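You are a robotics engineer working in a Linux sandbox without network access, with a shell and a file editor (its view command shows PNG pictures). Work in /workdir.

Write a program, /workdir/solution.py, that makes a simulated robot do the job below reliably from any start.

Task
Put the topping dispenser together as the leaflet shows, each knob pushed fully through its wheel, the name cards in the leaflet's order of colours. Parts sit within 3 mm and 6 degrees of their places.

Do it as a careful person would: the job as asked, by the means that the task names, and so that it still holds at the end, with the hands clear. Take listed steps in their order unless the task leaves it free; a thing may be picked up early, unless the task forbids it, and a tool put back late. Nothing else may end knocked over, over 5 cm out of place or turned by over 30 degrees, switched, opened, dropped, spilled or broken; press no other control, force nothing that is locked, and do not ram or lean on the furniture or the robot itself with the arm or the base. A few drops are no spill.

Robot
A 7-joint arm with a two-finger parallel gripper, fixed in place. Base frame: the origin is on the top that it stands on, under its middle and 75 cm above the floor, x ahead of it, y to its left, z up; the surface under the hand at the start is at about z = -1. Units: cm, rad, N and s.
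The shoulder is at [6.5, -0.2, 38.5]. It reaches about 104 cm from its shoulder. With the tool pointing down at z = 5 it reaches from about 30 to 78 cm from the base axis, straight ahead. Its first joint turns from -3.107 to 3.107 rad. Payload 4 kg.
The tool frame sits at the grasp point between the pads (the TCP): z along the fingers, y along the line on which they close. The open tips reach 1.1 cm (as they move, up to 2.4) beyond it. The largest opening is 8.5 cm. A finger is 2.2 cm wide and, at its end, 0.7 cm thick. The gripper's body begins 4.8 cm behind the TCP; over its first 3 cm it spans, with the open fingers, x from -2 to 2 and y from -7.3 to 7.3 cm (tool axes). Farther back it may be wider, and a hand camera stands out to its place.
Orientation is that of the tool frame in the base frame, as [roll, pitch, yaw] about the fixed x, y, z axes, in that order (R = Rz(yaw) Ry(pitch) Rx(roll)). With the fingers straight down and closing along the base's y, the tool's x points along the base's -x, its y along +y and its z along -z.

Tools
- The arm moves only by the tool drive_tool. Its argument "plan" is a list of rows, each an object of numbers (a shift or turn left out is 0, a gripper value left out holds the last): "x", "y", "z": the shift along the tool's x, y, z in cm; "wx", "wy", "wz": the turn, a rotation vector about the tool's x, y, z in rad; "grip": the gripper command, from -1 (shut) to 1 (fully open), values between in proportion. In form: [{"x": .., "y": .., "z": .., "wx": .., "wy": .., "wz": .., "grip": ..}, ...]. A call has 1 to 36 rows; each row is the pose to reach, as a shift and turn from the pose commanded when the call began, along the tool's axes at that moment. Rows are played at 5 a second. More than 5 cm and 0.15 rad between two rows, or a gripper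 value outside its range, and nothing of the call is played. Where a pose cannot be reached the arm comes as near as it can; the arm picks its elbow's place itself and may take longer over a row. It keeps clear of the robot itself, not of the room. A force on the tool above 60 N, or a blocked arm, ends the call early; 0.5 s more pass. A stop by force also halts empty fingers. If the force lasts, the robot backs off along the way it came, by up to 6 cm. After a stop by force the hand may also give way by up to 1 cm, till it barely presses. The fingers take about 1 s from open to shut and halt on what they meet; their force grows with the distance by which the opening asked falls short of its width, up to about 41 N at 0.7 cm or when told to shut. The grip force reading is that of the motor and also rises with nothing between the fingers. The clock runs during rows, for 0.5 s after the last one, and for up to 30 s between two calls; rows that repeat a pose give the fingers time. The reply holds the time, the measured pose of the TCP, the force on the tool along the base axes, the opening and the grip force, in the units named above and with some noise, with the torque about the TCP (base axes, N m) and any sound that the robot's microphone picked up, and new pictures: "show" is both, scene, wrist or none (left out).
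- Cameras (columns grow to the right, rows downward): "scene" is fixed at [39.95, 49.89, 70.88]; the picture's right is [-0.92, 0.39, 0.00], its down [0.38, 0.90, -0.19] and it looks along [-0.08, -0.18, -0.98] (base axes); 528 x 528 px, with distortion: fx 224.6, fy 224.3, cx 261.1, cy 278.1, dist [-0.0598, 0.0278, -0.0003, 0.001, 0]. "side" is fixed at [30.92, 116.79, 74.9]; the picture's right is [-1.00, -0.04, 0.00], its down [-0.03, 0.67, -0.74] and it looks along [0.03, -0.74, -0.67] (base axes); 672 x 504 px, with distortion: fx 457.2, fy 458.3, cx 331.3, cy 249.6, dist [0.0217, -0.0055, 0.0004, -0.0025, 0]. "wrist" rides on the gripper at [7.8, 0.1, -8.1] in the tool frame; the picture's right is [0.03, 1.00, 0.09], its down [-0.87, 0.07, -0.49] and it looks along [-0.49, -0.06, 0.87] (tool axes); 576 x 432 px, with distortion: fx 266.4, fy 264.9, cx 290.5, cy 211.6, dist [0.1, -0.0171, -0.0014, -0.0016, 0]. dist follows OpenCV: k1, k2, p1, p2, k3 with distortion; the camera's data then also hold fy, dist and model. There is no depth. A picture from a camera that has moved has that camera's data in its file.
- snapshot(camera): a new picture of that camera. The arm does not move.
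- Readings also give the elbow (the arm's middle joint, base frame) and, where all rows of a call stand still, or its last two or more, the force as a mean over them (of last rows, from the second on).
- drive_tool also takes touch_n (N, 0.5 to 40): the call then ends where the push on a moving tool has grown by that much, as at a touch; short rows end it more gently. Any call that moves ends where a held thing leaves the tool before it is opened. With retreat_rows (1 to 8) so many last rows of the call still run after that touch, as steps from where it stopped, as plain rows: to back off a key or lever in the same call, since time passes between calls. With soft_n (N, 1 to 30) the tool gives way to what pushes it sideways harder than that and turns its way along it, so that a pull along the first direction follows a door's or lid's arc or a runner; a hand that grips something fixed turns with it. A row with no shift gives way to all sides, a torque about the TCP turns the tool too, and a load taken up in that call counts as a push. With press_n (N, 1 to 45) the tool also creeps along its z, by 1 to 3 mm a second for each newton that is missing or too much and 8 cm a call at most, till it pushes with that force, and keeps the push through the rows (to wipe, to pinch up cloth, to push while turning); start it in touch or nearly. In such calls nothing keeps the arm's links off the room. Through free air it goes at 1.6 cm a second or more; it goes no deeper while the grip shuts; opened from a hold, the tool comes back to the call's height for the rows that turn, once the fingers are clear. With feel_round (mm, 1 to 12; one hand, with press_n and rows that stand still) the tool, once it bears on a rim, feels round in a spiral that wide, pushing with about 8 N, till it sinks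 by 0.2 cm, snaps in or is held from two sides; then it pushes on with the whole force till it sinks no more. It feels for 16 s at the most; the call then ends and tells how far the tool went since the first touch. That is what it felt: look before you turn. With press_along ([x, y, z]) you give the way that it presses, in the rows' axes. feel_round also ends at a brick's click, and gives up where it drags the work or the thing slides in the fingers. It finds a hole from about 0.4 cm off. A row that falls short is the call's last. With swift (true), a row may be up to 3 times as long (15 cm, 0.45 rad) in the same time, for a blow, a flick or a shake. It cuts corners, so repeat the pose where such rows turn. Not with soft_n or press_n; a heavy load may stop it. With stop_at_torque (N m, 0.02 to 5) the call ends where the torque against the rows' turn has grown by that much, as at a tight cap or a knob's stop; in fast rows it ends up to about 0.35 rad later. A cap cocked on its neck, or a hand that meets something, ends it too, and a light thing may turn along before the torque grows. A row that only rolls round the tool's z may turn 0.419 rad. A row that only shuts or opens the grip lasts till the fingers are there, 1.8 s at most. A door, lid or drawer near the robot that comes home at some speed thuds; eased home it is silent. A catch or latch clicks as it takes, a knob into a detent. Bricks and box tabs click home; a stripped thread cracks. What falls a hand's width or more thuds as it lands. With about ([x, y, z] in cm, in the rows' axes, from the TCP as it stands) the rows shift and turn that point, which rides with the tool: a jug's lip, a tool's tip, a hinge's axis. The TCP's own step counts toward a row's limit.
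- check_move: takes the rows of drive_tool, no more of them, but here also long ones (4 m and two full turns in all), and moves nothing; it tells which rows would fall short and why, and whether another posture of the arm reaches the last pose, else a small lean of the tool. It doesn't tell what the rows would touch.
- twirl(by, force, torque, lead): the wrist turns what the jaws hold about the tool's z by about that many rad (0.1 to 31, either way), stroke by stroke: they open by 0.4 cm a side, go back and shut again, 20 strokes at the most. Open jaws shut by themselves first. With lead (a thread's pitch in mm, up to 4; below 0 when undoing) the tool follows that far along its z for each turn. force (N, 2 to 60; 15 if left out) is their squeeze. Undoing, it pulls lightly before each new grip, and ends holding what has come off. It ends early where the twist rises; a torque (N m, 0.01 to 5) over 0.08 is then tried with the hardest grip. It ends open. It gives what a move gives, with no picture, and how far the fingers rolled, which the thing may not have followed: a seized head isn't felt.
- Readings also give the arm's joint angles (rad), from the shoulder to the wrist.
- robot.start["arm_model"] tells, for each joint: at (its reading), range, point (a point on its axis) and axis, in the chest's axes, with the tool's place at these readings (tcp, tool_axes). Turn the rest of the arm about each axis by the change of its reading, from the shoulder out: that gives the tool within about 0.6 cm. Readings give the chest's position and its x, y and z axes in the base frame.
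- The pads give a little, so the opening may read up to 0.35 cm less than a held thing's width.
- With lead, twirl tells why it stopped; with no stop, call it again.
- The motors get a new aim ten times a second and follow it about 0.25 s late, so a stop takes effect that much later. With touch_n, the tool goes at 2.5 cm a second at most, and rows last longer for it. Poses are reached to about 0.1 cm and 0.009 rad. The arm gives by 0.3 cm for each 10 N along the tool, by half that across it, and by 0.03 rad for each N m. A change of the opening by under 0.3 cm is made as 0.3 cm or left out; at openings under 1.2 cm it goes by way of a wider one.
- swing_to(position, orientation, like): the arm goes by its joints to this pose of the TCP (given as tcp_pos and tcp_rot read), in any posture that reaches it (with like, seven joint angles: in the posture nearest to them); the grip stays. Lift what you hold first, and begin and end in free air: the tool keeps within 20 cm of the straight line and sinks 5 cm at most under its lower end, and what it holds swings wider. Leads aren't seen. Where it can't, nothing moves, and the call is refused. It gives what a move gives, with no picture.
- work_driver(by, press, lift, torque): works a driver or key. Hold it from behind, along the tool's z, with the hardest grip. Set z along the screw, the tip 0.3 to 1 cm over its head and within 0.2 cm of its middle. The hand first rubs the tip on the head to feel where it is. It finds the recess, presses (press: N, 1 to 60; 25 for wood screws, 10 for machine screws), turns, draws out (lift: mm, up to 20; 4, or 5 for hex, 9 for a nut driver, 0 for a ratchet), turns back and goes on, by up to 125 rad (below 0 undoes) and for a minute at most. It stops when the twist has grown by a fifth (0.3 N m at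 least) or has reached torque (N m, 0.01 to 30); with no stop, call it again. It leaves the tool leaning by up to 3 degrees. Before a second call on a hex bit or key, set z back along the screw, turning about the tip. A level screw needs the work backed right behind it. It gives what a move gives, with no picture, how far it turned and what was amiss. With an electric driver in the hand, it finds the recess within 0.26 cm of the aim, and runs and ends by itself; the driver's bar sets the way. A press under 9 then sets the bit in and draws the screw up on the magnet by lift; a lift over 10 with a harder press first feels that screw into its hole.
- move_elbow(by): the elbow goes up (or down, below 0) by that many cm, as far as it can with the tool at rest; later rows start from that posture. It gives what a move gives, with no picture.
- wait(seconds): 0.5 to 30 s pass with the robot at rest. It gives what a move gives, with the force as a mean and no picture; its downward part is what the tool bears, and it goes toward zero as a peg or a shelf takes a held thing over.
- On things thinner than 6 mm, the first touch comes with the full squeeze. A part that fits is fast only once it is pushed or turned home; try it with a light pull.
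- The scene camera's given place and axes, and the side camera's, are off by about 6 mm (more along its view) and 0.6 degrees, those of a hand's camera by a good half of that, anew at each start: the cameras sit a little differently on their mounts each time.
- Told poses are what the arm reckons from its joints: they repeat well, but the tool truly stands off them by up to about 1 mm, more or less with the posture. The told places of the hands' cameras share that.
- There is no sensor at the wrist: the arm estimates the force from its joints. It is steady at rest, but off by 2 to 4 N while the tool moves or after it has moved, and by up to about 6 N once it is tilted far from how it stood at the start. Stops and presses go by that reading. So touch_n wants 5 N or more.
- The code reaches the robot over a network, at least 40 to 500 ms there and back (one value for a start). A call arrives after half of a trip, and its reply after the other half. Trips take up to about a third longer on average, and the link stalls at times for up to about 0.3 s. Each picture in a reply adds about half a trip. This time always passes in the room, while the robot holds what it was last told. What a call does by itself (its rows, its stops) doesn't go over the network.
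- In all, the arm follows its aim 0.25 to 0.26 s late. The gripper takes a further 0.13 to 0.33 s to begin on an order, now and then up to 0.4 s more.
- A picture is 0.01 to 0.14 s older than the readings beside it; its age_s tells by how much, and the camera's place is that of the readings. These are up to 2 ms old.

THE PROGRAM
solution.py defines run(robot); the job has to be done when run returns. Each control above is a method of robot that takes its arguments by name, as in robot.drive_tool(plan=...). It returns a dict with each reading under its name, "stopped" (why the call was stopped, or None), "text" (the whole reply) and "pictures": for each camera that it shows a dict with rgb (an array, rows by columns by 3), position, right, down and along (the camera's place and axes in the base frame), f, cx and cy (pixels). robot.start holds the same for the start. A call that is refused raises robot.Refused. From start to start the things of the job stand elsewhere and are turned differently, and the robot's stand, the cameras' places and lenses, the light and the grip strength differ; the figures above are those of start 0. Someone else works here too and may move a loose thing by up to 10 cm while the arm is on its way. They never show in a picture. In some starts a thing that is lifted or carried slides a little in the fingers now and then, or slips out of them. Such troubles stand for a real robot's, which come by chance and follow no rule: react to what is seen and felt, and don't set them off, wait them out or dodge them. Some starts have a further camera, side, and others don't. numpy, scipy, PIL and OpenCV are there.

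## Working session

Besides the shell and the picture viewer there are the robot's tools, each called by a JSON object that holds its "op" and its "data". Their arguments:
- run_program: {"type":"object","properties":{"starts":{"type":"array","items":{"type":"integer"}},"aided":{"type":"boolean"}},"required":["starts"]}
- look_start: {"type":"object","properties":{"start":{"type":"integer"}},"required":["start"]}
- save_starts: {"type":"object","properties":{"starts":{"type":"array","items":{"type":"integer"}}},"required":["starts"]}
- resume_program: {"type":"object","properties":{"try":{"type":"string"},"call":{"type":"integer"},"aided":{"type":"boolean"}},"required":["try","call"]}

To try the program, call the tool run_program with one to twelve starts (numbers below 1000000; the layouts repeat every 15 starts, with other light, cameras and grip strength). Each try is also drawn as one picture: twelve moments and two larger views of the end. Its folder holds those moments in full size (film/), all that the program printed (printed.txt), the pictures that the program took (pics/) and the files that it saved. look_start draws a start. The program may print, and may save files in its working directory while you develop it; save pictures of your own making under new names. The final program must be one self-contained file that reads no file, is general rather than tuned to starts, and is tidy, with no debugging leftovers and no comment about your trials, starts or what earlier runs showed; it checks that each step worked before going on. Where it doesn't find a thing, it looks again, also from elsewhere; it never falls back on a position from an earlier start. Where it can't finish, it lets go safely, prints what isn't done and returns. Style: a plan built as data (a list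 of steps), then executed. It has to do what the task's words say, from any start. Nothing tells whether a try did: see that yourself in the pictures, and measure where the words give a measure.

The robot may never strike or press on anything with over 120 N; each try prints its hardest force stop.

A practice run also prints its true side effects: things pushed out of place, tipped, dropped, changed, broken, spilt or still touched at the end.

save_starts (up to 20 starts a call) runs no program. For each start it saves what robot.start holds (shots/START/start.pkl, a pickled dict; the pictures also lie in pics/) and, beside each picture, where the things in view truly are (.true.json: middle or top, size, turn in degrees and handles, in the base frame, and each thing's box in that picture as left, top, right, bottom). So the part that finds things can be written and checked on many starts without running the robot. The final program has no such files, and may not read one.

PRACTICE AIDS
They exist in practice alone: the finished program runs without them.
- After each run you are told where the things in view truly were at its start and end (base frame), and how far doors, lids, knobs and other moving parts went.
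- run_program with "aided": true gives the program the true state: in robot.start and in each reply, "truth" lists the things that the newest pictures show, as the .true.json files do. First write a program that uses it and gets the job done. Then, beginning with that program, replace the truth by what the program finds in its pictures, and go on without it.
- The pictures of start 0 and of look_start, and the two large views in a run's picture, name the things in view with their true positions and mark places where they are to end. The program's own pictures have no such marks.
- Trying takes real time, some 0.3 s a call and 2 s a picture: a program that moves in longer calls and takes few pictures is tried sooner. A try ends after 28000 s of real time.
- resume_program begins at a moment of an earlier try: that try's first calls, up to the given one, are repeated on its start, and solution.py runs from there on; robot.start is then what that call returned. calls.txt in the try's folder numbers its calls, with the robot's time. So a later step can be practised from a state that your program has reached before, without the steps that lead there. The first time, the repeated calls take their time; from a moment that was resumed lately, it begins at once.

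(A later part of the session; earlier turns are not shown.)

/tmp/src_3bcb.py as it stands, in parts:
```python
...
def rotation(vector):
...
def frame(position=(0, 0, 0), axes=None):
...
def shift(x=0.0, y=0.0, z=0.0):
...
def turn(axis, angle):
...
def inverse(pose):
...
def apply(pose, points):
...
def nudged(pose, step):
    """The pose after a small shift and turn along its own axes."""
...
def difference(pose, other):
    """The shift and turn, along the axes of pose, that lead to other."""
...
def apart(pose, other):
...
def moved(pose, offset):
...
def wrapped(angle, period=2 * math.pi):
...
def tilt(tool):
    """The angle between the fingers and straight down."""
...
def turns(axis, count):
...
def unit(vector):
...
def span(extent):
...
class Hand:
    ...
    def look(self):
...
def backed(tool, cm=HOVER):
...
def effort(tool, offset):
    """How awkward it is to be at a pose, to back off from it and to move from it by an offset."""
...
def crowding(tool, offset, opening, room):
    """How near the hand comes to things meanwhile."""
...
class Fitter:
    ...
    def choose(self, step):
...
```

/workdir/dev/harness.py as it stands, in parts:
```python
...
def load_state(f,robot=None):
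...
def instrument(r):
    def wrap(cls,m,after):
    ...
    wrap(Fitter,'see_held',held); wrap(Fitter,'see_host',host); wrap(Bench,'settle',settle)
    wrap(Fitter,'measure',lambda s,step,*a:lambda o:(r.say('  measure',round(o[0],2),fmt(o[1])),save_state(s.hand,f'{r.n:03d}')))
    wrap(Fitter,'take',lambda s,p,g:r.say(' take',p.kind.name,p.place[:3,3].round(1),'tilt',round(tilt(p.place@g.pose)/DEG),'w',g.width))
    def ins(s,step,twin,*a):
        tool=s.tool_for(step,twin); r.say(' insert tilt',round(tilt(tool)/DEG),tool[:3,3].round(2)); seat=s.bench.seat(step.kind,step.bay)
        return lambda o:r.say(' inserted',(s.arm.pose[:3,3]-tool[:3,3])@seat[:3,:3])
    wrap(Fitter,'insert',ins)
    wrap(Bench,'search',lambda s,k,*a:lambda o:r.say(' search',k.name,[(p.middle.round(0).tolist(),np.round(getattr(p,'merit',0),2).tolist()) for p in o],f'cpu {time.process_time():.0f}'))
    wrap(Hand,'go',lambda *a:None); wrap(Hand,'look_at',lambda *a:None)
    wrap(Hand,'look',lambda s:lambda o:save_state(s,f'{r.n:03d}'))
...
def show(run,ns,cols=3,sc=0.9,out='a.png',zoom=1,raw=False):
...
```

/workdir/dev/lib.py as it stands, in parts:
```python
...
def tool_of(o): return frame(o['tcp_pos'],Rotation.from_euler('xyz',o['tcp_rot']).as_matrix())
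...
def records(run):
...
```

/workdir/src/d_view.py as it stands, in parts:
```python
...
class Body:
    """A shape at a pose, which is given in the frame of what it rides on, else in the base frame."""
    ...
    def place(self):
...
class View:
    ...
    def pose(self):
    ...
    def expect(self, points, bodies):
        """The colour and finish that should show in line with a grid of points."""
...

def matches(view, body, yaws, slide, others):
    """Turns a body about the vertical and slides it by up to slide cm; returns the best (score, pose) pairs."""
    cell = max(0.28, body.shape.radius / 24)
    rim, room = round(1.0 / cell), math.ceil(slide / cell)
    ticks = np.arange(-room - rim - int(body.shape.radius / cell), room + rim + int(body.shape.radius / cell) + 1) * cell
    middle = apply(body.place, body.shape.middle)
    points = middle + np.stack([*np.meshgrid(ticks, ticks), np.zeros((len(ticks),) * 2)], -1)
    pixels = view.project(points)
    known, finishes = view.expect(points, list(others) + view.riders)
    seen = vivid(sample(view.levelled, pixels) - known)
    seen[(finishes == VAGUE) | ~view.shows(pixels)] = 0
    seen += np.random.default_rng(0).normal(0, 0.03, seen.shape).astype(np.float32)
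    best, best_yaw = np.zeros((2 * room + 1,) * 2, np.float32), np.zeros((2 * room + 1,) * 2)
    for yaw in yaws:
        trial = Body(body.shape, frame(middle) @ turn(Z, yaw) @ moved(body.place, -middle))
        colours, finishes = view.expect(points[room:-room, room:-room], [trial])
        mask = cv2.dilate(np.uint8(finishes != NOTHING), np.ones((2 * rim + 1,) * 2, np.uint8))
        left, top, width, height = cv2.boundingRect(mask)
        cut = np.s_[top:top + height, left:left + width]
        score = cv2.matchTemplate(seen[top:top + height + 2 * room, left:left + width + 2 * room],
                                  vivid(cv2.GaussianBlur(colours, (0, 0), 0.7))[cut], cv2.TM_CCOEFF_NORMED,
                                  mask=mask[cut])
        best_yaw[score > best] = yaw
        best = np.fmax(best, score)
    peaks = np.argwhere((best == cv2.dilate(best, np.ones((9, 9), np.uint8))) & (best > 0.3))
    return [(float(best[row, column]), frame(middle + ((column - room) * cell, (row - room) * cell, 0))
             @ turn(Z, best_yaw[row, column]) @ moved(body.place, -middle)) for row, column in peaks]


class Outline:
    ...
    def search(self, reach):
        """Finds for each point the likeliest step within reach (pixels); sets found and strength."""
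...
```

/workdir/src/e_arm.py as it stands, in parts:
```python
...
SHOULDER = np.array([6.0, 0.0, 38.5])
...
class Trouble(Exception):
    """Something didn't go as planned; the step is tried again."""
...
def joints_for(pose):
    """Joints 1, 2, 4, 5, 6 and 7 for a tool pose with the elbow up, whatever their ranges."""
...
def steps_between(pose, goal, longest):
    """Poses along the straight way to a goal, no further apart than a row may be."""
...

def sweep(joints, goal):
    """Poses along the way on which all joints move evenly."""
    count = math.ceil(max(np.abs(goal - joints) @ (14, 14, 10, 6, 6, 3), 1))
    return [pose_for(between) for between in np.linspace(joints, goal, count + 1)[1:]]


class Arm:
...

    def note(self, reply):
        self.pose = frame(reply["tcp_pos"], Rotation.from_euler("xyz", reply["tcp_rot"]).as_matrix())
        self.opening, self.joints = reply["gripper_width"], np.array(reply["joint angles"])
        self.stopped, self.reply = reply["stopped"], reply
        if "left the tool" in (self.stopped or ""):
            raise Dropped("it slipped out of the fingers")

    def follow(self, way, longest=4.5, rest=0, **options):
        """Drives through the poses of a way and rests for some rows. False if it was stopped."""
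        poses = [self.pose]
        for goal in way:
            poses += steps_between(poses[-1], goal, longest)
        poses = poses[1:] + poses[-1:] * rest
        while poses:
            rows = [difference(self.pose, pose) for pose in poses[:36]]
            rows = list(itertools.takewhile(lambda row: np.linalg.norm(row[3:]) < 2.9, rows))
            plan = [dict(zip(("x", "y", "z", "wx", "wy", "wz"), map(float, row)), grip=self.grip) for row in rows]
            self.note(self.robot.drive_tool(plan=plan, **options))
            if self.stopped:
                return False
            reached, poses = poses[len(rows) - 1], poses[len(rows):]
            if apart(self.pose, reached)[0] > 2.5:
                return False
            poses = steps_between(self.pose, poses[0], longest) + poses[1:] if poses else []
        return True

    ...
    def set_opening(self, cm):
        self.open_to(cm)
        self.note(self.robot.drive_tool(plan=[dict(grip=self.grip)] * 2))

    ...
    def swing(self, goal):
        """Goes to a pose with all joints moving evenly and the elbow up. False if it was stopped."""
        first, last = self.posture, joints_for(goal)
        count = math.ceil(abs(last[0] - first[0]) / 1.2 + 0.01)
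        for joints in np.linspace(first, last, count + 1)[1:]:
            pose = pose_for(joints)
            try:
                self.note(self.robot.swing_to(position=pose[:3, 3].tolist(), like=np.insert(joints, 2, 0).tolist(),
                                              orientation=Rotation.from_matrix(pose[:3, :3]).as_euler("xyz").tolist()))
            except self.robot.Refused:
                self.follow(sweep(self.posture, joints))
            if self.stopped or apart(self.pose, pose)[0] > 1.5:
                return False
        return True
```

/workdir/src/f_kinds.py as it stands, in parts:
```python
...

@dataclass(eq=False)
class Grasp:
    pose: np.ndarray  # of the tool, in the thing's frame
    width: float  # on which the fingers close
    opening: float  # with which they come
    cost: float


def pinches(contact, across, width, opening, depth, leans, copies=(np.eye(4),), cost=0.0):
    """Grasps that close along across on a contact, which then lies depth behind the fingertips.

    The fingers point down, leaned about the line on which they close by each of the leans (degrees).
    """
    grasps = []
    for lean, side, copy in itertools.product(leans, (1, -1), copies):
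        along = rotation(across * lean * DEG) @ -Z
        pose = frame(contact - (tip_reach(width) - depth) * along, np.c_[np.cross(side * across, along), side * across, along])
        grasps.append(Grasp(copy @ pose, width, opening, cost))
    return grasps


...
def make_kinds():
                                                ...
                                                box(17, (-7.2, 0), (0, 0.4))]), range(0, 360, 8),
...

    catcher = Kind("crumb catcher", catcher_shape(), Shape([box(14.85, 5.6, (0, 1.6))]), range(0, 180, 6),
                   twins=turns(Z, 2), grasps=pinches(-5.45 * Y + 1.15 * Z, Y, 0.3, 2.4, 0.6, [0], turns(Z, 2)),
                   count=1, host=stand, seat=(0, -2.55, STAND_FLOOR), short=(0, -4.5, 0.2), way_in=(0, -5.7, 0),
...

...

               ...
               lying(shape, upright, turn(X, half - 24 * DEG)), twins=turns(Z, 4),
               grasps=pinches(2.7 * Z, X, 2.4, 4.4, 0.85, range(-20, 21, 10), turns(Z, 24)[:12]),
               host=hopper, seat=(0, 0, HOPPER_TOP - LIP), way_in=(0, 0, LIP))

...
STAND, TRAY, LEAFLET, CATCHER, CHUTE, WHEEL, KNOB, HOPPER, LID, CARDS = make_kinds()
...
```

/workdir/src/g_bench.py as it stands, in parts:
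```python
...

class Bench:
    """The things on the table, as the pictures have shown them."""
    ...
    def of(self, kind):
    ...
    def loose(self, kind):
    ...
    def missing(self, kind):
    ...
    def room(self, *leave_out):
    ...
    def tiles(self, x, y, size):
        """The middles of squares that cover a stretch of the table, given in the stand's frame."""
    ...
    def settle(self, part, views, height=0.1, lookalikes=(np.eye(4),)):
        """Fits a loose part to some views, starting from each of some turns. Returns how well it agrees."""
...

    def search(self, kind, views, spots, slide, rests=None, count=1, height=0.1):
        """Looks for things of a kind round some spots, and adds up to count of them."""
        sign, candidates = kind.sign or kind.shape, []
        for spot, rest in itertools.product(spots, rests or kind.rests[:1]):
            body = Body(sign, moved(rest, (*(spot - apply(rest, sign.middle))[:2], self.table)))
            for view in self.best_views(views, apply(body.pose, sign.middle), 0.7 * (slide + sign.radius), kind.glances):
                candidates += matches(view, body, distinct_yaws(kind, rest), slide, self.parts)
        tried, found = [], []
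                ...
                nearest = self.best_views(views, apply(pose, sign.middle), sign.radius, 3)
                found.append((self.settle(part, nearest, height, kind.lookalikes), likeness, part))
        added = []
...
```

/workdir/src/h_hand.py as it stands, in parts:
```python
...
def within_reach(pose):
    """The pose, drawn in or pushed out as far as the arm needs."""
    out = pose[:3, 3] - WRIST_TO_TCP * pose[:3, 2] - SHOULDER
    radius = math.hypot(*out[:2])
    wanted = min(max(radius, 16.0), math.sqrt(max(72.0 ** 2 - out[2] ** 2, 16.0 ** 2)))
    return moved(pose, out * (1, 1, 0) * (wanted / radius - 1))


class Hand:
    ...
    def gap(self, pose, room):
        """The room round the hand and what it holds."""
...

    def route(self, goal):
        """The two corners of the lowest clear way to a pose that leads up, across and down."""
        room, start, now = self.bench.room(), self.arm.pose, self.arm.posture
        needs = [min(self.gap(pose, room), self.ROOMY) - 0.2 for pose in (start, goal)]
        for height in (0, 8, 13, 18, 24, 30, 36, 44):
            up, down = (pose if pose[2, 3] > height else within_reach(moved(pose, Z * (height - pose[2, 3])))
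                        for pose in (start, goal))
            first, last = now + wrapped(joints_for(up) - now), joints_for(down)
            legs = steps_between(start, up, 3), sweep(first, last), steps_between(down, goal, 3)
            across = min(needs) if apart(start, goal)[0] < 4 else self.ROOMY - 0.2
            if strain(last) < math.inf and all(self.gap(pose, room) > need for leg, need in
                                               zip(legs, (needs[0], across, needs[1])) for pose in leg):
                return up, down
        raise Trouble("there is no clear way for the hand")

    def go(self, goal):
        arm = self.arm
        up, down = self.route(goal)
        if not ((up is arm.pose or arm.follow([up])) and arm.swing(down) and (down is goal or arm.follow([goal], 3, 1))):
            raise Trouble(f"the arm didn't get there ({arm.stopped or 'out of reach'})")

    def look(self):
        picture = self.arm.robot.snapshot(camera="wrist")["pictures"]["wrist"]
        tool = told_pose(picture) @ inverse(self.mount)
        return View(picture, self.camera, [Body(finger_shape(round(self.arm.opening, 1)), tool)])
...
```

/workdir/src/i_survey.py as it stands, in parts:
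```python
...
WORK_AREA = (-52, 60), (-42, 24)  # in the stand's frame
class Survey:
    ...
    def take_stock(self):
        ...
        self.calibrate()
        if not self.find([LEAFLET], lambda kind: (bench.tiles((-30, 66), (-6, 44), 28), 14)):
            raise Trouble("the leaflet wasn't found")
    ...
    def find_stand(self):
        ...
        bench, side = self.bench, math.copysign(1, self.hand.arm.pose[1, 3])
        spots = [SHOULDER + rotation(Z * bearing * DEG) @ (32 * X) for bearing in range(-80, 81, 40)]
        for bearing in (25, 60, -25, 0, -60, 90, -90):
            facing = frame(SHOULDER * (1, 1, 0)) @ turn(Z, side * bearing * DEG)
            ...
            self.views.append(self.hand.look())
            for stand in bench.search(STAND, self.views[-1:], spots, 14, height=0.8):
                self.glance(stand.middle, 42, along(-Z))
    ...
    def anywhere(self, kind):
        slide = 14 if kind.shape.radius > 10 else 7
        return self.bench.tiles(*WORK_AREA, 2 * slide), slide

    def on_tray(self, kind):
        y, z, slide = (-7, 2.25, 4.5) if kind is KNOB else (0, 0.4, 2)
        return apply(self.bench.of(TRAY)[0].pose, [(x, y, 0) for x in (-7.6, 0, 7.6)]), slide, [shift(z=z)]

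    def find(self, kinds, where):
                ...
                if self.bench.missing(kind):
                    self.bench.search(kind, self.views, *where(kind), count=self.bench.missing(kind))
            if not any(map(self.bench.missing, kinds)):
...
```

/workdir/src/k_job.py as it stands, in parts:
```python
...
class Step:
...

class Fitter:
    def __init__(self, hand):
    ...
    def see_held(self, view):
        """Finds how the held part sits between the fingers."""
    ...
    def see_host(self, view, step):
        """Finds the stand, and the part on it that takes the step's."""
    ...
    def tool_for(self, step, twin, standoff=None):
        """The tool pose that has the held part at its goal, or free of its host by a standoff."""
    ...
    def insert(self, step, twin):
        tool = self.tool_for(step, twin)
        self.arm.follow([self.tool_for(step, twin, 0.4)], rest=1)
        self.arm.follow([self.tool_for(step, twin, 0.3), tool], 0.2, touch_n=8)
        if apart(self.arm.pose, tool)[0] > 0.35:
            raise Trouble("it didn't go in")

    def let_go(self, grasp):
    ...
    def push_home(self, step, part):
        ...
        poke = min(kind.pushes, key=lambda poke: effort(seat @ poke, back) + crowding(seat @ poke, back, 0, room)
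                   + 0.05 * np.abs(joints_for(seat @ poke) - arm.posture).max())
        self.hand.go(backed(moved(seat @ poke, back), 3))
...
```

View /workdir/v/a.png

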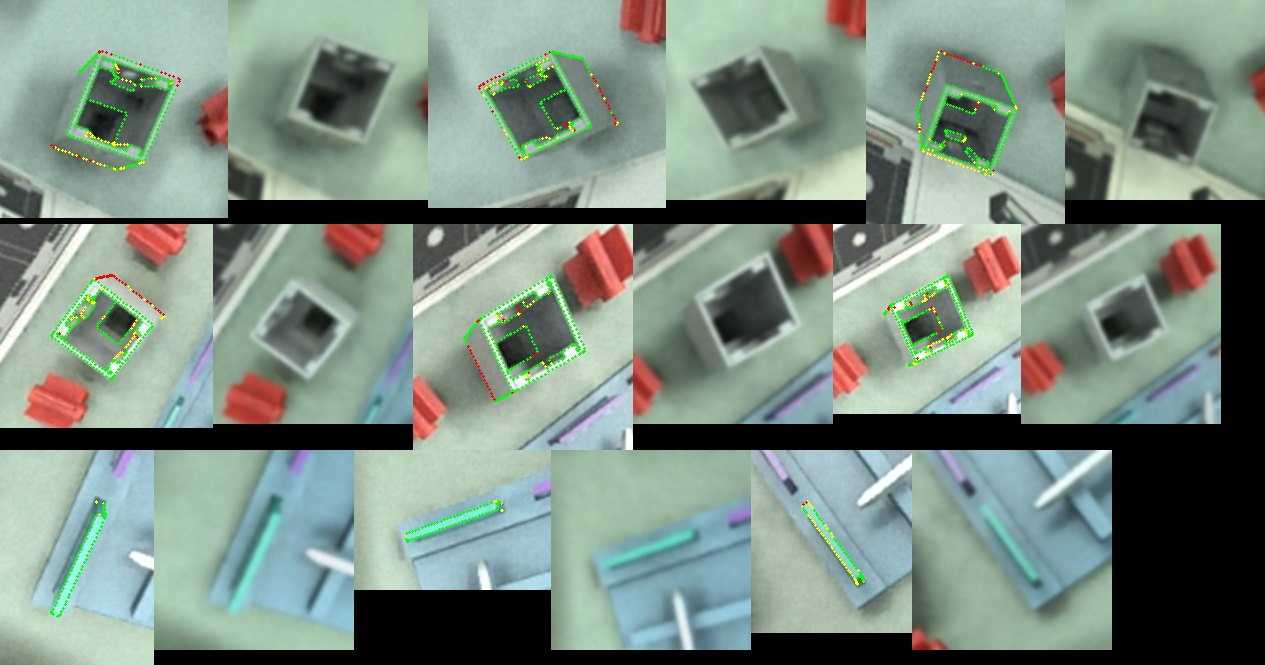

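```bash
cd /workdir; python - <<'E'
import re
def sub(f,a,b,n=1):
    s=open('src/'+f).read(); assert s.count(a)>=1,(f,a); open('src/'+f,'w').write(s.replace(a,b) if n==0 else s.replace(a,b,n))
sub('d_view.py','''def matches(view, body, yaws, slide, others):
    """Turns a body about the vertical and slides it by up to slide cm; returns the best (score, pose) pairs."""''','''def matches(view, body, yaws, slide, others, ground):
    """Turns a body about the vertical and slides it by up to slide cm; returns the best (score, pose) pairs.

    ground: the bodies on which it lies, if not on the table.
    """''')
sub('d_view.py','''    for yaw in yaws:
        trial = Body(body.shape, frame(middle) @ turn(Z, yaw) @ moved(body.place, -middle))
        colours, finishes = view.expect(points[room:-room, room:-room], [trial])
        mask = cv2.dilate(np.uint8(finishes != NOTHING), np.ones((2 * rim + 1,) * 2, np.uint8))
        left, top, width, height = cv2.boundingRect(mask)
''','''    inner = points[room:-room, room:-room]
    background = view.expect(inner, ground)[0]
    for yaw in yaws:
        trial = Body(body.shape, frame(middle) @ turn(Z, yaw) @ moved(body.place, -middle))
        colours = view.expect(inner, [trial, *ground])[0] - background
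        if not colours.any():
            continue
        mask = cv2.dilate(np.uint8(colours.any(2)), np.ones((2 * rim + 1,) * 2, np.uint8))
        left, top, width, height = cv2.boundingRect(mask)
''')
sub('g_bench.py','''class Bench:''','''@dataclass
class Region:
    """Where a search looks: in squares round some spots."""
    spots: np.ndarray
    slide: float  # half the side of a square
    rests: list = None  # how the thing lies there, if not as it usually does on the table
    ground: list = ()
    height: float = 0.1  # by how much the table's height may be off


def squares(pose, x, y, slide, **more):
    """The region that covers a stretch of the table, given in the frame of a pose."""
    ticks = 2 * slide * np.arange(-8, 9)
    spots = pose[:3, 3] + np.array(list(itertools.product(ticks, ticks, [0])))
    low, high = np.transpose([span(x), span(y)]) + [[-0.7 * slide], [0.7 * slide]]
    local = apply(inverse(pose), spots)[:, :2]
    return Region(spots[((local > low) & (local < high)).all(1)], slide, **more)


class Bench:''')
sub('g_bench.py','''    def search(self, kind, views, spots, slide, rests=None, count=1, height=0.1):
        """Looks for things of a kind round some spots, and adds up to count of them."""
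        sign, candidates = kind.sign or kind.shape, []
        for spot, rest in itertools.product(spots, rests or kind.rests[:1]):''','''    def search(self, kind, views, region, count=1):
        """Looks for things of a kind in a region, and adds up to count of them."""
        sign, slide, candidates = kind.sign or kind.shape, region.slide, []
        for spot, rest in itertools.product(region.spots, region.rests or kind.rests[:1]):''')
sub('g_bench.py','slide, self.parts)','slide, self.parts, region.ground)')
sub('g_bench.py','self.settle(part, nearest, height,','self.settle(part, nearest, region.height,')
sub('i_survey.py','(bench.tiles((-30, 66), (-6, 44), 28), 14)','squares(bench.stand.pose, (-30, 66), (-6, 44), 14)')
sub('i_survey.py','''        spots = [SHOULDER + rotation(Z * bearing * DEG) @ (32 * X) for bearing in range(-80, 81, 40)]
''','''        region = squares(shift(34), 14, 42, 14, height=0.8)
''')
sub('i_survey.py','spots, 14, height=0.8)','region)')
sub('i_survey.py','''        slide = 14 if kind.shape.radius > 10 else 7
        return self.bench.tiles(*WORK_AREA, 2 * slide), slide
''','''        return squares(self.bench.stand.pose, *WORK_AREA, 14 if kind.shape.radius > 10 else 7)
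''')
sub('i_survey.py','''        return apply(self.bench.of(TRAY)[0].pose, [(x, y, 0) for x in (-7.6, 0, 7.6)]), slide, [shift(z=z)]''','''        tray, = self.bench.of(TRAY)
        return Region(apply(tray.pose, [(x, y, 0) for x in (-7.6, 0, 7.6)]), slide, [shift(z=z)], [tray])''')
sub('i_survey.py','*where(kind), count=self.bench.missing(kind))','where(kind), self.bench.missing(kind))')
sub('e_arm.py','''    def note(self, reply):
        self.pose = frame(reply["tcp_pos"], Rotation.from_euler("xyz", reply["tcp_rot"]).as_matrix())
        self.opening, self.joints = reply["gripper_width"], np.array(reply["joint angles"])
        self.stopped, self.reply = reply["stopped"], reply
''','''    def note(self, reply, way=()):
        """Takes in a reply. The aim is the pose last commanded: the way's end, or where on it the tool stopped."""
        self.pose = frame(reply["tcp_pos"], Rotation.from_euler("xyz", reply["tcp_rot"]).as_matrix())
        self.opening, self.joints = reply["gripper_width"], np.array(reply["joint angles"])
        self.stopped, self.reply = reply["stopped"], reply
        self.aim = self.pose if not way else nearest_on(way, self.pose) if self.stopped else way[-1]
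        if "out of reach" in reply["text"] or apart(self.aim, self.pose)[0] > 1.5:
            self.aim = self.pose
''')
sub('e_arm.py','''def sweep(''','''def nearest_on(way, pose):
    """The pose on a way that is nearest to a pose."""
    weights, feet = np.array([1, 1, 1, 100, 100, 100]), []
    for start, end in zip(way, way[1:]):
        step = difference(start, end)
        share = difference(start, pose) @ (weights * step) / (step @ (weights * step) + 1e-9)
        feet.append(nudged(start, np.clip(share, 0, 1) * step))
    return min(feet, key=lambda foot: difference(foot, pose) ** 2 @ weights, default=pose)


def sweep(''')
sub('e_arm.py','poses = [self.pose]\n','poses = [self.aim]\n')
sub('e_arm.py','rows = [difference(self.pose, pose)','rows = [difference(self.aim, pose)')
sub('e_arm.py','plan=plan, **options))','plan=plan, **options), [self.aim, *poses[:len(rows)]])')
sub('e_arm.py','''            poses = steps_between(self.pose, poses[0], longest) + poses[1:] if poses else []
''','''            poses = steps_between(self.aim, poses[0], longest) + poses[1:] if poses else []
''')
sub('e_arm.py','plan=[dict(grip=self.grip)] * 2))','plan=[dict(grip=self.grip)] * 2), [self.aim] * 2)')
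sub('e_arm.py','''                self.note(self.robot.swing_to(position=pose[:3, 3].tolist(), like=np.insert(joints, 2, 0).tolist(),
                                              orientation=Rotation.from_matrix(pose[:3, :3]).as_euler("xyz").tolist()))
''','''                reply = self.robot.swing_to(position=pose[:3, 3].tolist(), like=np.insert(joints, 2, 0).tolist(),
                                            orientation=Rotation.from_matrix(pose[:3, :3]).as_euler("xyz").tolist())
                self.note(reply, [pose])
''')
sub('k_job.py','''        tool = self.tool_for(step, twin)
        self.arm.follow([self.tool_for(step, twin, 0.4)], rest=1)
        self.arm.follow([self.tool_for(step, twin, 0.3), tool], 0.2, touch_n=8)
        if apart(self.arm.pose, tool)[0] > 0.35:
            raise Trouble("it didn't go in")
''','''        """Leads the part in; where it meets a rim, it looks again and tries a little to one side."""
        arm, (goal, way_out) = self.arm, self.goal(step)
        sideways = np.array([np.cross(unit(way_out), goal[:3, 0]), goal[:3, 0]])
        for probe in PROBES:
            entry, end = (moved(self.tool_for(step, twin, standoff), probe @ sideways) for standoff in (0.4, None))
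            arm.follow([entry], rest=1)
            arm.follow([end], 0.2, touch_n=8)
            if apart(arm.pose, end)[0] < 0.3:
                return
            arm.follow([entry], 0.5, rest=1)
            view = self.hand.look()
            self.see_held(view)
            self.see_host(view, step)
        raise Trouble("it didn't go in")
''')
sub('k_job.py','''class Fitter:''','''PROBES = 0.08 * np.array([(0, 0), (0, 0), (1, 0), (-1, 0), (0, 1), (0, -1), (1.5, 1.5), (-1.5, -1.5), (1.5, -1.5),
                          (-1.5, 1.5)])


class Fitter:''')
sub('f_kinds.py','0.3, 2.4, 0.6, [0], turns(Z, 2))','0.3, 2.4, 0.6, [0, -20, 20], turns(Z, 2))')
E
cat > dev/ed.py <<'E'
def sub(f,a,b,n=1):
    f='/workdir/'+(f if '/' in f else 'src/'+f)
    s=open(f).read(); assert s.count(a)>=1,(f,a); assert n==0 or s.count(a)==1,(f,a,'many'); open(f,'w').write(s.replace(a,b))
E
cat > dev/t13.py <<'E'
from harness import *
d,R=records('012_start12'); h,S=load_state(f'{d}/mine/step0.pkl'); B=h.bench; F=Fitter(h); st=Step(CATCHER,0)
goal,wo=F.goal(st); wo=wo+STANDOFF*unit(wo); p=B.loose(CATCHER)[0]; room=B.room(p)
print(apply(inverse(B.stand.pose),p.middle),[(q.kind.name,apply(inverse(B.stand.pose),q.middle)[:2].round(0).tolist()) for q in B.parts])
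for g in CATCHER.grasps[:4]:
    t=p.place@g.pose; print(effort(t,LIFT*Z),crowding(t,LIFT*Z,g.opening,room),joints_for(t),[(effort(goal@tw@g.pose,wo),crowding(goal@tw@g.pose,wo,1.3,room),joints_for(goal@tw@g.pose)[5].round(2)) for tw in CATCHER.twins])
E
cd dev; python t13.py | sed 's/np.float64//g'
```

```text
[  5.825 -23.56    0.836] [('robot', [-26.0, 22.0]), ('stand', [0.0, -1.0]), ('leaflet', [16.0, 26.0]), ('tray', [36.0, -2.0]), ('crumb catcher', [6.0, -24.0]), ('lid', [-26.0, -20.0]), ('lid', [-22.0, -32.0]), ('chute', [39.0, -15.0]), ('chute', [30.0, -17.0]), ('wheel', [22.0, 10.0]), ('wheel', [51.0, -12.0]), ('wheel', [39.0, 14.0]), ('hopper', [-36.0, -36.0]), ('hopper', [-41.0, -6.0]), ('hopper', [-40.0, -19.0]), ('lid', [-28.0, 2.0]), ('orange card', [42.0, 6.0]), ('purple card', [34.0, 4.0]), ('knob', [30.0, -5.0]), ('knob', [43.0, -2.0]), ('knob', [36.0, -3.0])]
3.130559911013592e-05 0.076399684 [-0.229  1.061  1.462  0.005  0.617 -1.95 ] [(inf, np.float32(0.3731127), (-2.31)), (inf, inf, (-2.55))]
0.4603207281137831 0.10111997 [-0.14   0.951  1.842  0.008  0.347  1.099] [(inf, inf, (-2.55)), (inf, np.float32(0.3731127), (-2.31))]
3.130559911013592e-05 0.076399684 [-0.229  1.061  1.462  0.005  0.617  1.192] [(inf, np.float32(0.3731127), (0.83)), (inf, inf, (0.59))]
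0.4603207281137831 0.10111997 [-0.14   0.951  1.842  0.008  0.347 -2.043] [(inf, inf, (0.59)), (inf, np.float32(0.3731127), (0.83))]
```

```bash
cd /workdir/dev; cat >> t13.py <<'E'
t=goal@CATCHER.grasps[0].pose
for p in (t,backed(t),moved(t,wo)): print(p[:3,3],joints_for(p))
T=F.choose(st); print(T.cost,tilt(T.part.place@T.grasp.pose)/DEG)
E
python t13.py | tail -4
```

```text
0.4603207281137831 0.10111997 [-0.14   0.951  1.842  0.008  0.347 -2.043] [(inf, inf, np.float64(0.59)), (inf, np.float32(0.3731127), np.float64(0.83))]
[43.479 -4.803  3.211] [-0.127  0.886  2.09  -0.     0.166 -2.312]
[43.479 -4.803 10.211] [-0.127  0.7    2.095 -0.     0.346 -2.312]
[ 49.1   -11.443   3.211] [-0.26   0.931  1.859 -0.     0.352 -2.18 ]Traceback (most recent call last):
  File "/workdir/dev/t13.py", line 9, in <module>
    T=F.choose(st); print(T.cost,tilt(T.part.place@T.grasp.pose)/DEG)
  File "/tmp/src_285a.py", line 1333, in choose
    raise Trouble("no grasp brings it there")
lib.Trouble: no grasp brings it there
```

```bash
cd /workdir; cat > src/e_arm.py <<'E'

# ----------------------------------------------------------------------------------------------
# The arm
# ----------------------------------------------------------------------------------------------

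SHOULDER = np.array([6.0, 0.0, 38.5])
UPPER_ARM, FOREARM, WRIST_TO_TCP = 42.1, 31.4, 30.95
FULL_OPENING = 8.5
POINTING_DOWN = turn(X, math.pi)


class Trouble(Exception):
    """Something didn't go as planned; the step is tried again."""


class Dropped(Trouble):
    pass


def clamp(value, low, high):
    return max(low, min(value, high))


def joints_for(pose):
    """The joint angles for a tool pose, whatever their ranges.

    The elbow is up, but where the wrist is nearly straight it leans sideways with the tool.
    """
    out = pose[:3, 3] - WRIST_TO_TCP * pose[:3, 2] - SHOULDER
    stretch = np.linalg.norm(out)
    elbow = math.acos(clamp((stretch ** 2 - UPPER_ARM ** 2 - FOREARM ** 2) / (2 * UPPER_ARM * FOREARM), -1, 1))
    rise = math.atan2(FOREARM * math.sin(elbow), UPPER_ARM + FOREARM * math.cos(elbow))
    line = rotation(Z * math.atan2(out[1], out[0])) @ rotation(Y * math.acos(out[2] / stretch))
    down, aside, ahead = pose[:3, 2] @ line
    straightness = clamp((0.55 + elbow - rise - math.atan2(down, ahead)) / 0.35, 0, 1)
    upper = line @ rotation(Z * straightness * clamp(math.atan2(aside, down), -0.5, 0.5)) @ rotation(-Y * rise)
    wrist = rotation(-Y * elbow) @ upper.T @ pose[:3, :3] * (-1, -1, 1)
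    return np.r_[ball_angles(upper, math.atan2(out[1], out[0])), elbow, ball_angles(wrist, 0)] * (1, 1, -1, 1, -1, 1, -1)


def ball_angles(axes, near):
    """The turns about z, y and z that make up a rotation, with the first of them nearest to an angle."""
    first = near + wrapped(math.atan2(axes[1, 2], axes[0, 2]) - near, math.pi)
    rest = rotation(-Z * first) @ axes
    return first, math.atan2(rest[0, 2], rest[2, 2]), math.atan2(rest[1, 0], rest[1, 1])


def pose_for(joints):
    base, lift, twist, elbow, roll, bend, spin = joints
    return (frame(SHOULDER) @ turn(Z, base) @ turn(Y, lift) @ turn(Z, -twist) @ shift(z=UPPER_ARM) @ turn(Y, elbow)
            @ shift(z=FOREARM) @ turn(Z, -roll) @ turn(Y, bend) @ turn(Z, math.pi - spin) @ shift(z=WRIST_TO_TCP))


def strain(joints):
    """How near a posture is to the ends of the joints' ranges; infinite beyond them."""
    base, lift, twist, elbow, roll, bend, spin = joints
    if not (abs(base) < 2.7 and abs(twist) < 1.1 and 0.25 < elbow < 2.49 and abs(roll) < (1.5 if bend > 0.2 else 0.4)
            and bend < 1.97 and abs(spin) < 2.93 and UPPER_ARM * math.sin(lift) + FOREARM * math.sin(lift + elbow) > 14):
        return math.inf
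    return (max(abs(spin) - 2.4, 0) * 2 + max(0.5 - elbow, 0) * 2 + max(elbow - 2.35, 0) * 4
            + max(bend - 1.75, 0) * 3 + abs(twist))


def steps_between(pose, goal, longest):
    """Poses along the straight way to a goal, no further apart than a row may be."""
    step = difference(pose, goal)
    count = math.ceil(max(np.linalg.norm(step[:3]) / longest, np.linalg.norm(step[3:]) / 0.14, 1))
    return [nudged(pose, step * (k + 1) / count) for k in range(count)]


def nearest_on(way, pose):
    """The pose on a way that is nearest to a pose."""
    weights, feet = np.array([1, 1, 1, 100, 100, 100]), []
    for start, end in zip(way, way[1:]):
        step = difference(start, end)
        share = difference(start, pose) @ (weights * step) / (step @ (weights * step) + 1e-9)
        feet.append(nudged(start, clamp(share, 0, 1) * step))
    return min(feet, key=lambda foot: difference(foot, pose) ** 2 @ weights, default=pose)


def sweep(start, joints, goal, count=None):
    """Pairs of a pose and its joint angles along the way to a goal on which all joints move evenly."""
    change, error = joints_for(goal) - joints, difference(pose_for(joints), start)
    count = count or math.ceil(np.abs(change) @ (14, 14, 10, 10, 6, 6, 3) + 0.01)
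    return [(nudged(pose_for(joints + share * change), (1 - share) * error), joints + share * change)
            for share in np.linspace(0, 1, count + 1)[1:]]


class Arm:
    def __init__(self, robot):
        self.robot, self.grip = robot, 1.0
        self.note(robot.start)

    def note(self, reply, way=()):
        """Takes in a reply. The aim is the pose last commanded: the way's end, or where on it the tool stopped."""
        self.pose = frame(reply["tcp_pos"], Rotation.from_euler("xyz", reply["tcp_rot"]).as_matrix())
        self.opening, self.joints = reply["gripper_width"], np.array(reply["joint angles"])
        self.stopped, self.reply = reply["stopped"], reply
        self.aim = self.pose if not way else nearest_on(way, self.pose) if self.stopped else way[-1]
        if "out of reach" in reply["text"] or apart(self.aim, self.pose)[0] > 1.5:
            self.aim = self.pose
        if "left the tool" in (self.stopped or ""):
            raise Dropped("it slipped out of the fingers")

    def follow(self, way, longest=4.5, rest=0, **options):
        """Drives through the poses of a way and rests for some rows. False if it was stopped."""
        poses = [self.aim]
        for goal in way:
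            poses += steps_between(poses[-1], goal, longest)
        poses = poses[1:] + poses[-1:] * rest
        while poses:
            rows = [difference(self.aim, pose) for pose in poses[:36]]
            rows = list(itertools.takewhile(lambda row: np.linalg.norm(row[3:]) < 2.9, rows))
            plan = [dict(zip(("x", "y", "z", "wx", "wy", "wz"), map(float, row)), grip=self.grip) for row in rows]
            self.note(self.robot.drive_tool(plan=plan, **options), [self.aim, *poses[:len(rows)]])
            (cm, rad), poses = apart(self.pose, poses[len(rows) - 1]), poses[len(rows):]
            if self.stopped or cm > 1.5 or rad > 0.1:
                return False
            poses = steps_between(self.aim, poses[0], longest) + poses[1:] if poses else []
        return True

    def set_opening(self, cm):
        self.grip = float(clamp(2 * cm / FULL_OPENING - 1, -1, 1))
        self.note(self.robot.drive_tool(plan=[dict(grip=self.grip)] * 2), [self.aim] * 2)

    def swing(self, goal):
        """Goes to a pose with all joints moving evenly. False if it was stopped."""
        count = math.ceil(abs(joints_for(goal)[0] - self.joints[0]) / 1.2 + 0.01)
        for pose, joints in sweep(self.pose, self.joints, goal, count):
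            try:
                reply = self.robot.swing_to(position=pose[:3, 3].tolist(), like=joints.tolist(),
                                            orientation=Rotation.from_matrix(pose[:3, :3]).as_euler("xyz").tolist())
                self.note(reply, [pose])
            except self.robot.Refused:
                self.follow([between for between, _ in sweep(self.pose, self.joints, pose)])
            if self.stopped or apart(self.pose, pose)[0] > 1.5:
                return False
        return True
E
cd dev; python - <<'E'
from ed import sub
s=open('/workdir/src/h_hand.py').read()
a=s.index('    def route('); b=s.index('    def look(self)')
s=s[:a]+'''    def route(self, goal):
        """The two corners of the lowest clear way to a pose that leads up, across and down."""
        room, start, now = self.bench.room(), self.arm.pose, self.arm.joints
        needs = [min(self.gap(pose, room), self.ROOMY) - 0.2 for pose in (start, goal)]
        for height in (0, 8, 13, 18, 24, 30, 36, 44):
            up, down = (pose if pose[2, 3] > height - 1 else within_reach(moved(pose, Z * (height - pose[2, 3])))
                        for pose in (start, goal))
            if strain(joints_for(down)) < math.inf:
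                across = sweep(up, now if up is start else now + wrapped(joints_for(up) - now), down)
                legs = ((steps_between(start, up, 3), needs[0]), (steps_between(down, goal, 3), needs[1]),
                        ([pose for pose, _ in across], min(needs) if len(across) < 3 else self.ROOMY - 0.2))
                if all(self.gap(pose, room) > need for leg, need in legs for pose in leg):
                    return up, down
        raise Trouble("there is no clear way for the hand")

    def go(self, goal):
        arm = self.arm
        up, down = self.route(goal)
        while up is not arm.pose and arm.follow([up]):
            up, down = self.route(goal)
        if not (up is arm.pose and arm.swing(down) and (down is goal or arm.follow([goal], 3, 1))):
            raise Trouble(f"the arm didn't get there ({arm.stopped or 'out of reach'})")

'''+s[b:]
s=s.replace('self.arm.posture','self.arm.joints')
open('/workdir/src/h_hand.py','w').write(s)
sub('k_job.py','arm.posture','arm.joints')
sub('f_kinds.py','2.4, 4.4, 0.85, range(-20, 21, 10)','2.4, 4.4, 0.85, range(-40, 41, 10)')
E
cat > t14.py <<'E'
from lib import *
E=[];J=[]
for run in ('012_start7','012_start10','012_start12'):
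    d,R=records(run)
    for n,(name,kw,o) in R.items():
        if 'tcp_pos' in o: E.append(difference(pose_for(o['joint angles']),tool_of(o))); J.append(joints_for(tool_of(o))-o['joint angles'])
E=np.array(E); print(np.abs(E).mean(0),np.abs(E).max(0)); print(np.abs(J).mean(0),np.abs(J).max(0))
rng=np.random.default_rng(0); m=0;ok=0
for k in range(3000):
    p=frame(rng.uniform((10,-50,2),(60,50,40)))@frame(axes=rotation(rng.normal(0,0.4,3)))@turn(Z,rng.uniform(-3,3))@POINTING_DOWN; j=joints_for(p)
    if strain(j)<9: ok+=1; m=max(m,*apart(pose_for(j),p))
print(m,ok)
E
python t14.py; python t13.py | tail -4
```

```text
[0.094 0.088 0.062 0.001 0.001 0.001] [0.334 0.25  0.16  0.003 0.003 0.003]
[0.023 0.003 0.034 0.001 0.024 0.007 0.021] [0.602 0.136 0.825 0.007 0.998 0.276 0.976]
4.3944641265813476e-14 2205
[43.479 -4.803  3.211] [-0.127  0.886 -0.     2.09  -0.     0.166 -2.312]
[43.479 -4.803 10.211] [-0.127  0.7   -0.     2.095 -0.     0.346 -2.312]
[ 49.1   -11.443   3.211] [-0.26   0.931  0.     1.859 -0.     0.352 -2.18 ]
0.46837748505960736 0.18508576349868744
```

```bash
cd /workdir/dev; python - <<'E'
from ed import sub
sub('h_hand.py','''    radius = math.hypot(*out[:2])
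    wanted = min(max(radius, 16.0), math.sqrt(max(72.0 ** 2 - out[2] ** 2, 16.0 ** 2)))
    return moved(pose, out * (1, 1, 0) * (wanted / radius - 1))
''','''    radius = math.hypot(*out[:2])
    least, most = (math.sqrt(max(stretch ** 2 - out[2] ** 2, 16.0 ** 2)) for stretch in (27.0, 72.0))
    return moved(pose, out * (1, 1, 0) * (clamp(radius, least, most) / radius - 1))
''')
sub('dev/harness.py',"wrap(Hand,'go',","""def rec(s,*a):
        return None
    wrap(Hand,'go',""")
E
cat > lg.sh <<'E'
#!/bin/bash
# lg.sh run from-pattern to-pattern
awk -v a="$2" -v b="${3:-ZZZZ}" '$0~a{p=1} $0~b{if(p)exit} p' /workdir/runs/$1/log.txt | grep -v "swing_to" | awk '!/drive_tool/ || /touch_n|press_n|soft_n|stopped|left/' | sed "s/the force on the tool changed by as much.*/TOUCH/; s/drive_tool//; s/{'touch_n': \([0-9]*\)}/t\1/; s/-0\.00/0/g; s/0\.00/0/g; s/-0\.0 /0 /g; s/ 0\.0 / 0 /g; s/  */ /g" | cut -c1-${W:-150}
E
chmod +x lg.sh
```

```text
(no output)
```

{"op": "run_program", "data": {"starts": [7,12]}}

```text
start 7: the program ran to its end; ended at 493 s after 236 calls; force stops 0; side effects: td knob0 is still touched; picture: runs/013_start7/film.png
truly, at the start (base frame, cm): topping dispenser stand middle [32.8, 15.6, 3.5], turned 81.0 degrees; crumb catcher middle [49.2, 14.8, 0.0], turned 91.0 degrees; granola name card middle [31.9, 54.5, 1.3], turned -84.0 degrees; wheel chute middle [51.6, 49.6, 2.5], turned 91.0 degrees; portion wheel middle [25.1, 59.7, 1.2], turned 93.0 degrees; dispenser knob middle [39.6, 39.0, 1.4], turned 106.0 degrees; topping hopper middle [48.6, -24.5, 4.9], turned 62.0 degrees; hopper lid middle [48.9, -7.0, 0.8], turned 98.0 degrees; raisins name card middle [33.5, 39.3, 1.3], turned -83.0 degrees; wheel chute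 middle [25.1, 47.9, 2.5], turned 95.0 degrees; portion wheel middle [26.7, 40.4, 1.2], turned 91.0 degrees; dispenser knob middle [39.3, 47.6, 1.4], turned 96.0 degrees; topping hopper middle [35.4, -22.5, 4.9], turned 87.0 degrees; hopper lid middle [36.2, -8.2, 0.8], turned 93.0 degrees; almonds name card middle [32.7, 46.9, 1.3], turned -84.0 degrees; wheel chute middle [51.6, 40.6, 2.5], turned 79.0 degrees
truly, at the end (base frame, cm): topping dispenser stand middle [32.8, 15.6, 3.5], turned 81.0 degrees; crumb catcher middle [33.9, 15.3, 0.6], turned 81.0 degrees; granola name card middle [31.9, 54.5, 1.3], turned -84.0 degrees; wheel chute middle [33.1, 26.1, 9.5], turned 81.0 degrees; portion wheel middle [31.5, 15.9, 11.3], turned 81.0 degrees; dispenser knob middle [37.3, 4.6, 11.5], turned 77.0 degrees; topping hopper middle [48.6, -24.5, 4.9], turned 62.0 degrees; hopper lid middle [48.9, -7.0, 0.8], turned 98.0 degrees; raisins name card middle [33.5, 39.3, 1.3], turned -83.0 degrees; wheel chute middle [30.5, 5.7, 10.4], turned 83.0 degrees; portion wheel middle [31.0, 5.9, 12.1], turned 86.0 degrees; dispenser knob middle [39.3, 47.6, 1.4], turned 96.0 degrees; topping hopper middle [35.4, -22.5, 4.9], turned 87.0 degrees; hopper lid middle [36.2, -8.2, 0.8], turned 93.0 degrees; almonds name card middle [32.7, 46.9, 1.3], turned -84.0 degrees; wheel chute middle [31.5, 15.9, 9.5], turned 81.0 degrees
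Trouble("it didn't go in")

start 12: the program ran to its end; ended at 371 s after 172 calls; force stops 0; side effects: none; picture: runs/013_start12/film.png
truly, at the start (base frame, cm): topping dispenser stand middle [36.2, 3.7, 3.8], turned 40.0 degrees; crumb catcher middle [55.0, -9.5, 0.3], turned 55.0 degrees; granola name card middle [63.4, 36.0, 1.6], turned -124.0 degrees; wheel chute middle [74.6, 17.9, 2.8], turned 69.0 degrees; portion wheel middle [56.2, 40.6, 1.6], turned 50.0 degrees; dispenser knob middle [61.2, 20.5, 1.8], turned 56.0 degrees; topping hopper middle [31.1, -45.9, 5.3], turned 62.0 degrees; hopper lid middle [39.2, -33.6, 1.2], turned 49.0 degrees; raisins name card middle [59.2, 29.7, 1.6], turned 55.0 degrees; wheel chute middle [52.0, 33.2, 2.8], turned 47.0 degrees; portion wheel middle [82.0, 28.8, 1.6], turned 36.0 degrees; dispenser knob middle [64.8, 26.1, 1.8], turned 26.0 degrees; topping hopper middle [17.4, -35.4, 5.3], turned 73.0 degrees; hopper lid middle [28.7, -27.0, 1.2], turned 42.0 degrees; almonds name card middle [55.0, 23.4, 1.6], turned 56.0 degrees; wheel chute middle [69.9, 11.0, 2.8], turned 61.0 degrees
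truly, at the end (base frame, cm): topping dispenser stand middle [36.2, 3.7, 3.8], turned 40.0 degrees; crumb catcher middle [37.0, 2.8, 0.9], turned 40.0 degrees; granola name card middle [63.4, 36.0, 1.6], turned -124.0 degrees; wheel chute middle [43.4, 11.5, 9.8], turned 40.0 degrees; portion wheel middle [27.4, -2.1, 11.6], turned 40.0 degrees; dispenser knob middle [61.2, 20.5, 1.8], turned 56.0 degrees; topping hopper middle [31.1, -45.9, 5.3], turned 62.0 degrees; hopper lid middle [39.2, -33.6, 1.2], turned 49.0 degrees; raisins name card middle [59.2, 29.7, 1.6], turned 55.0 degrees; wheel chute middle [27.4, -2.1, 9.8], turned 40.0 degrees; portion wheel middle [82.0, 28.8, 1.6], turned 36.0 degrees; dispenser knob middle [64.8, 26.1, 1.8], turned 26.0 degrees; topping hopper middle [17.4, -35.4, 5.3], turned 73.0 degrees; hopper lid middle [28.7, -27.0, 1.2], turned 42.0 degrees; almonds name card middle [55.0, 23.4, 1.6], turned 56.0 degrees; wheel chute middle [35.4, 4.7, 9.8], turned 40.0 degrees
Trouble('no grasp brings it there')
```

```bash
cd /workdir/dev; ./lg.sh 013_start7 "STEP 7" Traceback | head -48;  ./lg.sh 013_start12 "search" "STEP 0" | grep search | cut -c1-120
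```

```text
[183 410s] STEP 7 knob (left)
[183 410s] take knob [39.6 39. 1.4] tilt 1 w 1.95
[186 417s] settle knob 0.87 -0.07 -0.03 0.01 / 0.1 -3.9 0.3
[187 421s] 3 t9 [42.94 39.77 4.55] F [-1.7, -0.5, -0.4] w 3.15 0 
[190 424s] held 0.71 0 0 -0.01 / 0 0.5 -0.2
[193 429s] held 0.71 0 0 -0.01 / 0 0.1 -0.1
[193 429s] host 0.73 stand 0.01 0.01 -0.02 / 0 0.0 0 | -0.01 0.01 0 / 0 0 -0.1
[194 432s] 2 t9 [40.79 3.77 14.34] F [-1.7, 1.4, 0.3] w 1.86 35.7 
[195 432s] held 0.74 0.01 0 -0.01 / 0 0.1 0.0
[195 432s] host 0.79 stand -0.03 -0.04 0.01 / 0 0 -0.1 | -0.04 0 -0.01 / 0 0.1 0.4
[195 432s] insert tilt 1 [35.65 4.55 14.36]
[197 436s] 26 t8 [39.67 3.97 14.45] F [2.2, 0.3, -1.4] w 1.86 35.4 stopped in row 10: TOUCH
[199 438s] held 0.61 0 0 0 / 0 -0.1 -0.0
[199 438s] host 0.17 stand 0.01 -0.01 0 / 0 0.0 0 | 0.18 -0.02 0.01 / 0 0.2 -0.5
[201 442s] 26 t8 [39.7 3.98 14.49] F [1.3, -0.6, 0.4] w 1.94 35.4 stopped in row 9: TOUCH
[203 444s] held 0.65 0 0 0 / 0 0 -0.0
[203 444s] host 0.21 stand 0.02 0.02 0 / 0 0 0.0 | 0.07 0 0.01 / 0 0.0 -1.0
[205 448s] 26 t8 [39.69 3.95 14.55] F [0.0, -0.4, 1.3] w 1.94 36.0 stopped in row 9: TOUCH
[207 450s] held 0.67 0.01 0 -0.03 / -0.1 0.3 -0.0
[207 450s] host 0.16 stand 0 -0.01 -0.01 / 0 0 0 | 0.22 -0.03 0.01 / 0.1 0.2 -0.3
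[209 454s] 26 t8 [39.76 4.07 14.56] F [-1.1, -1.3, -1.0] w 1.94 35.9 stopped in row 10: TOUCH
[211 456s] held 0.6 0 -0.01 -0.02 / -0.1 0.3 0.1
[211 456s] host 0.16 stand 0.01 0 0 / 0 0.0 0 | 0.25 -0.07 0.01 / 0.1 0.3 -0.1
[213 460s] 26 t8 [39.8 4.39 14.75] F [0.9, -2.4, 1.5] w 1.94 35.6 stopped in row 9: TOUCH
[215 462s] held 0.62 0 -0.01 -0.01 / 0 0.2 0.1
[215 462s] host 0.15 stand -0.01 0.01 0 / 0 0 0 | -0.13 0.07 0 / -0.1 -0.1 -0.1
[217 466s] 26 t8 [39.75 4.09 14.71] F [3.2, -1.3, -0.3] w 1.94 35.2 stopped in row 8: TOUCH
[219 468s] held 0.66 0.01 -0.01 -0.03 / 0 0.4 0.1
[219 468s] host 0.19 stand -0.01 -0.02 0 / 0 0 0 | 0.21 -0.02 0.01 / 0 0.2 -0.0
[221 472s] 26 t8 [39.85 4.55 14.88] F [-0.1, -1.2, 1.8] w 1.94 35.3 stopped in row 9: TOUCH
[223 474s] held 0.69 0.01 -0.01 -0.03 / 0 0.3 0.1
[223 474s] host 0.18 stand -0.01 0.03 -0.01 / 0 0 0 | -0.13 0.08 0 / -0.1 -0.1 -0.4
[225 478s] 26 t8 [39.79 4.04 14.54] F [1.0, -1.9, 0.8] w 1.94 35.0 stopped in row 10: TOUCH
[227 479s] held 0.72 0.02 -0.01 -0.03 / 0 0.2 0.1
[227 479s] host 0.3 stand 0 -0.01 0.01 / 0 0 0 | -0.02 -0.07 -0.01 / 0.2 0 -2.5
[229 484s] 26 t8 [39.58 3.69 14.73] F [0.7, -1.6, 2.0] w 1.94 35.8 stopped in row 9: TOUCH
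[231 485s] held 0.72 0.01 -0.01 -0.03 / 0.1 0.3 0.1
[231 485s] host 0.27 stand 0.01 0 0 / 0 0 -0.1 | 0.21 -0.04 0.01 / 0.1 0.3 -0.5
[233 490s] 26 t8 [39.81 3.93 14.66] F [-1.2, -3.0, 0.8] w 1.94 35.7 stopped in row 10: TOUCH
[235 491s] held 0.72 0 -0.01 -0.01 / 0 0.2 0.2
[235 491s] host 0.16 stand -0.01 -0.01 0 / 0 0 0 | 0.21 -0.05 0.01 / 0 0.1 -0.9
[235 491s] TROUBLE in insert Trouble("it didn't go in")
[2 2s] search stand [([36.0, 4.0, 4.0], [0.89, 0.75])] cpu 2
[21 44s] search leaflet [([31.0, 35.0, 13.0], [0.81, 0.84])] cpu 11
[39 91s] search tray [([64.0, 27.0, 0.0], [0.74, 0.5])] cpu 19
[39 91s] search crumb catcher [([55.0, -9.0, 0.0], [0.75, 0.82])] cpu 25
[39 91s] search lid [([29.0, -27.0, 1.0], [0.86, 0.89]), ([39.0, -34.0, 1.0], [0.86, 0.88]), ([13.0, -12.0, 1.0], [0.71,
[39 91s] search chute [([75.0, 18.0, 3.0], [0.83, 0.67]), ([70.0, 11.0, 3.0], [0.86, 0.61]), ([52.0, 33.0, 3.0], [0.82, 
[39 91s] search wheel [([46.0, 26.0, 2.0], [0.89, 0.92]), ([82.0, 29.0, 2.0], [0.83, 0.92]), ([56.0, 41.0, 2.0], [0.85, 
[39 91s] search hopper [([8.0, -27.0, 5.0], [0.69, 0.62]), ([31.0, -46.0, 5.0], [0.66, 0.62]), ([17.0, -35.0, 5.0], [0.6
[43 131s] search orange card [([63.0, 36.0, 2.0], [0.93, 0.75])] cpu 58
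[43 131s] search purple card [([59.0, 30.0, 2.0], [0.86, 0.56])] cpu 58
[43 131s] search teal card [([55.0, 23.0, 2.0], [0.86, 0.53])] cpu 58
[43 131s] search knob [([61.0, 21.0, 2.0], [0.88, 0.78]), ([69.0, 31.0, 2.0], [0.88, 0.77]), ([65.0, 26.0, 2.0], [0.87, 
```

```bash
cd /workdir/dev; python -c "
from harness import *
show('013_start7',[186,190,193,195,199,235],3,0.85,zoom=2,raw=True)"
```

```text
(no output)
```

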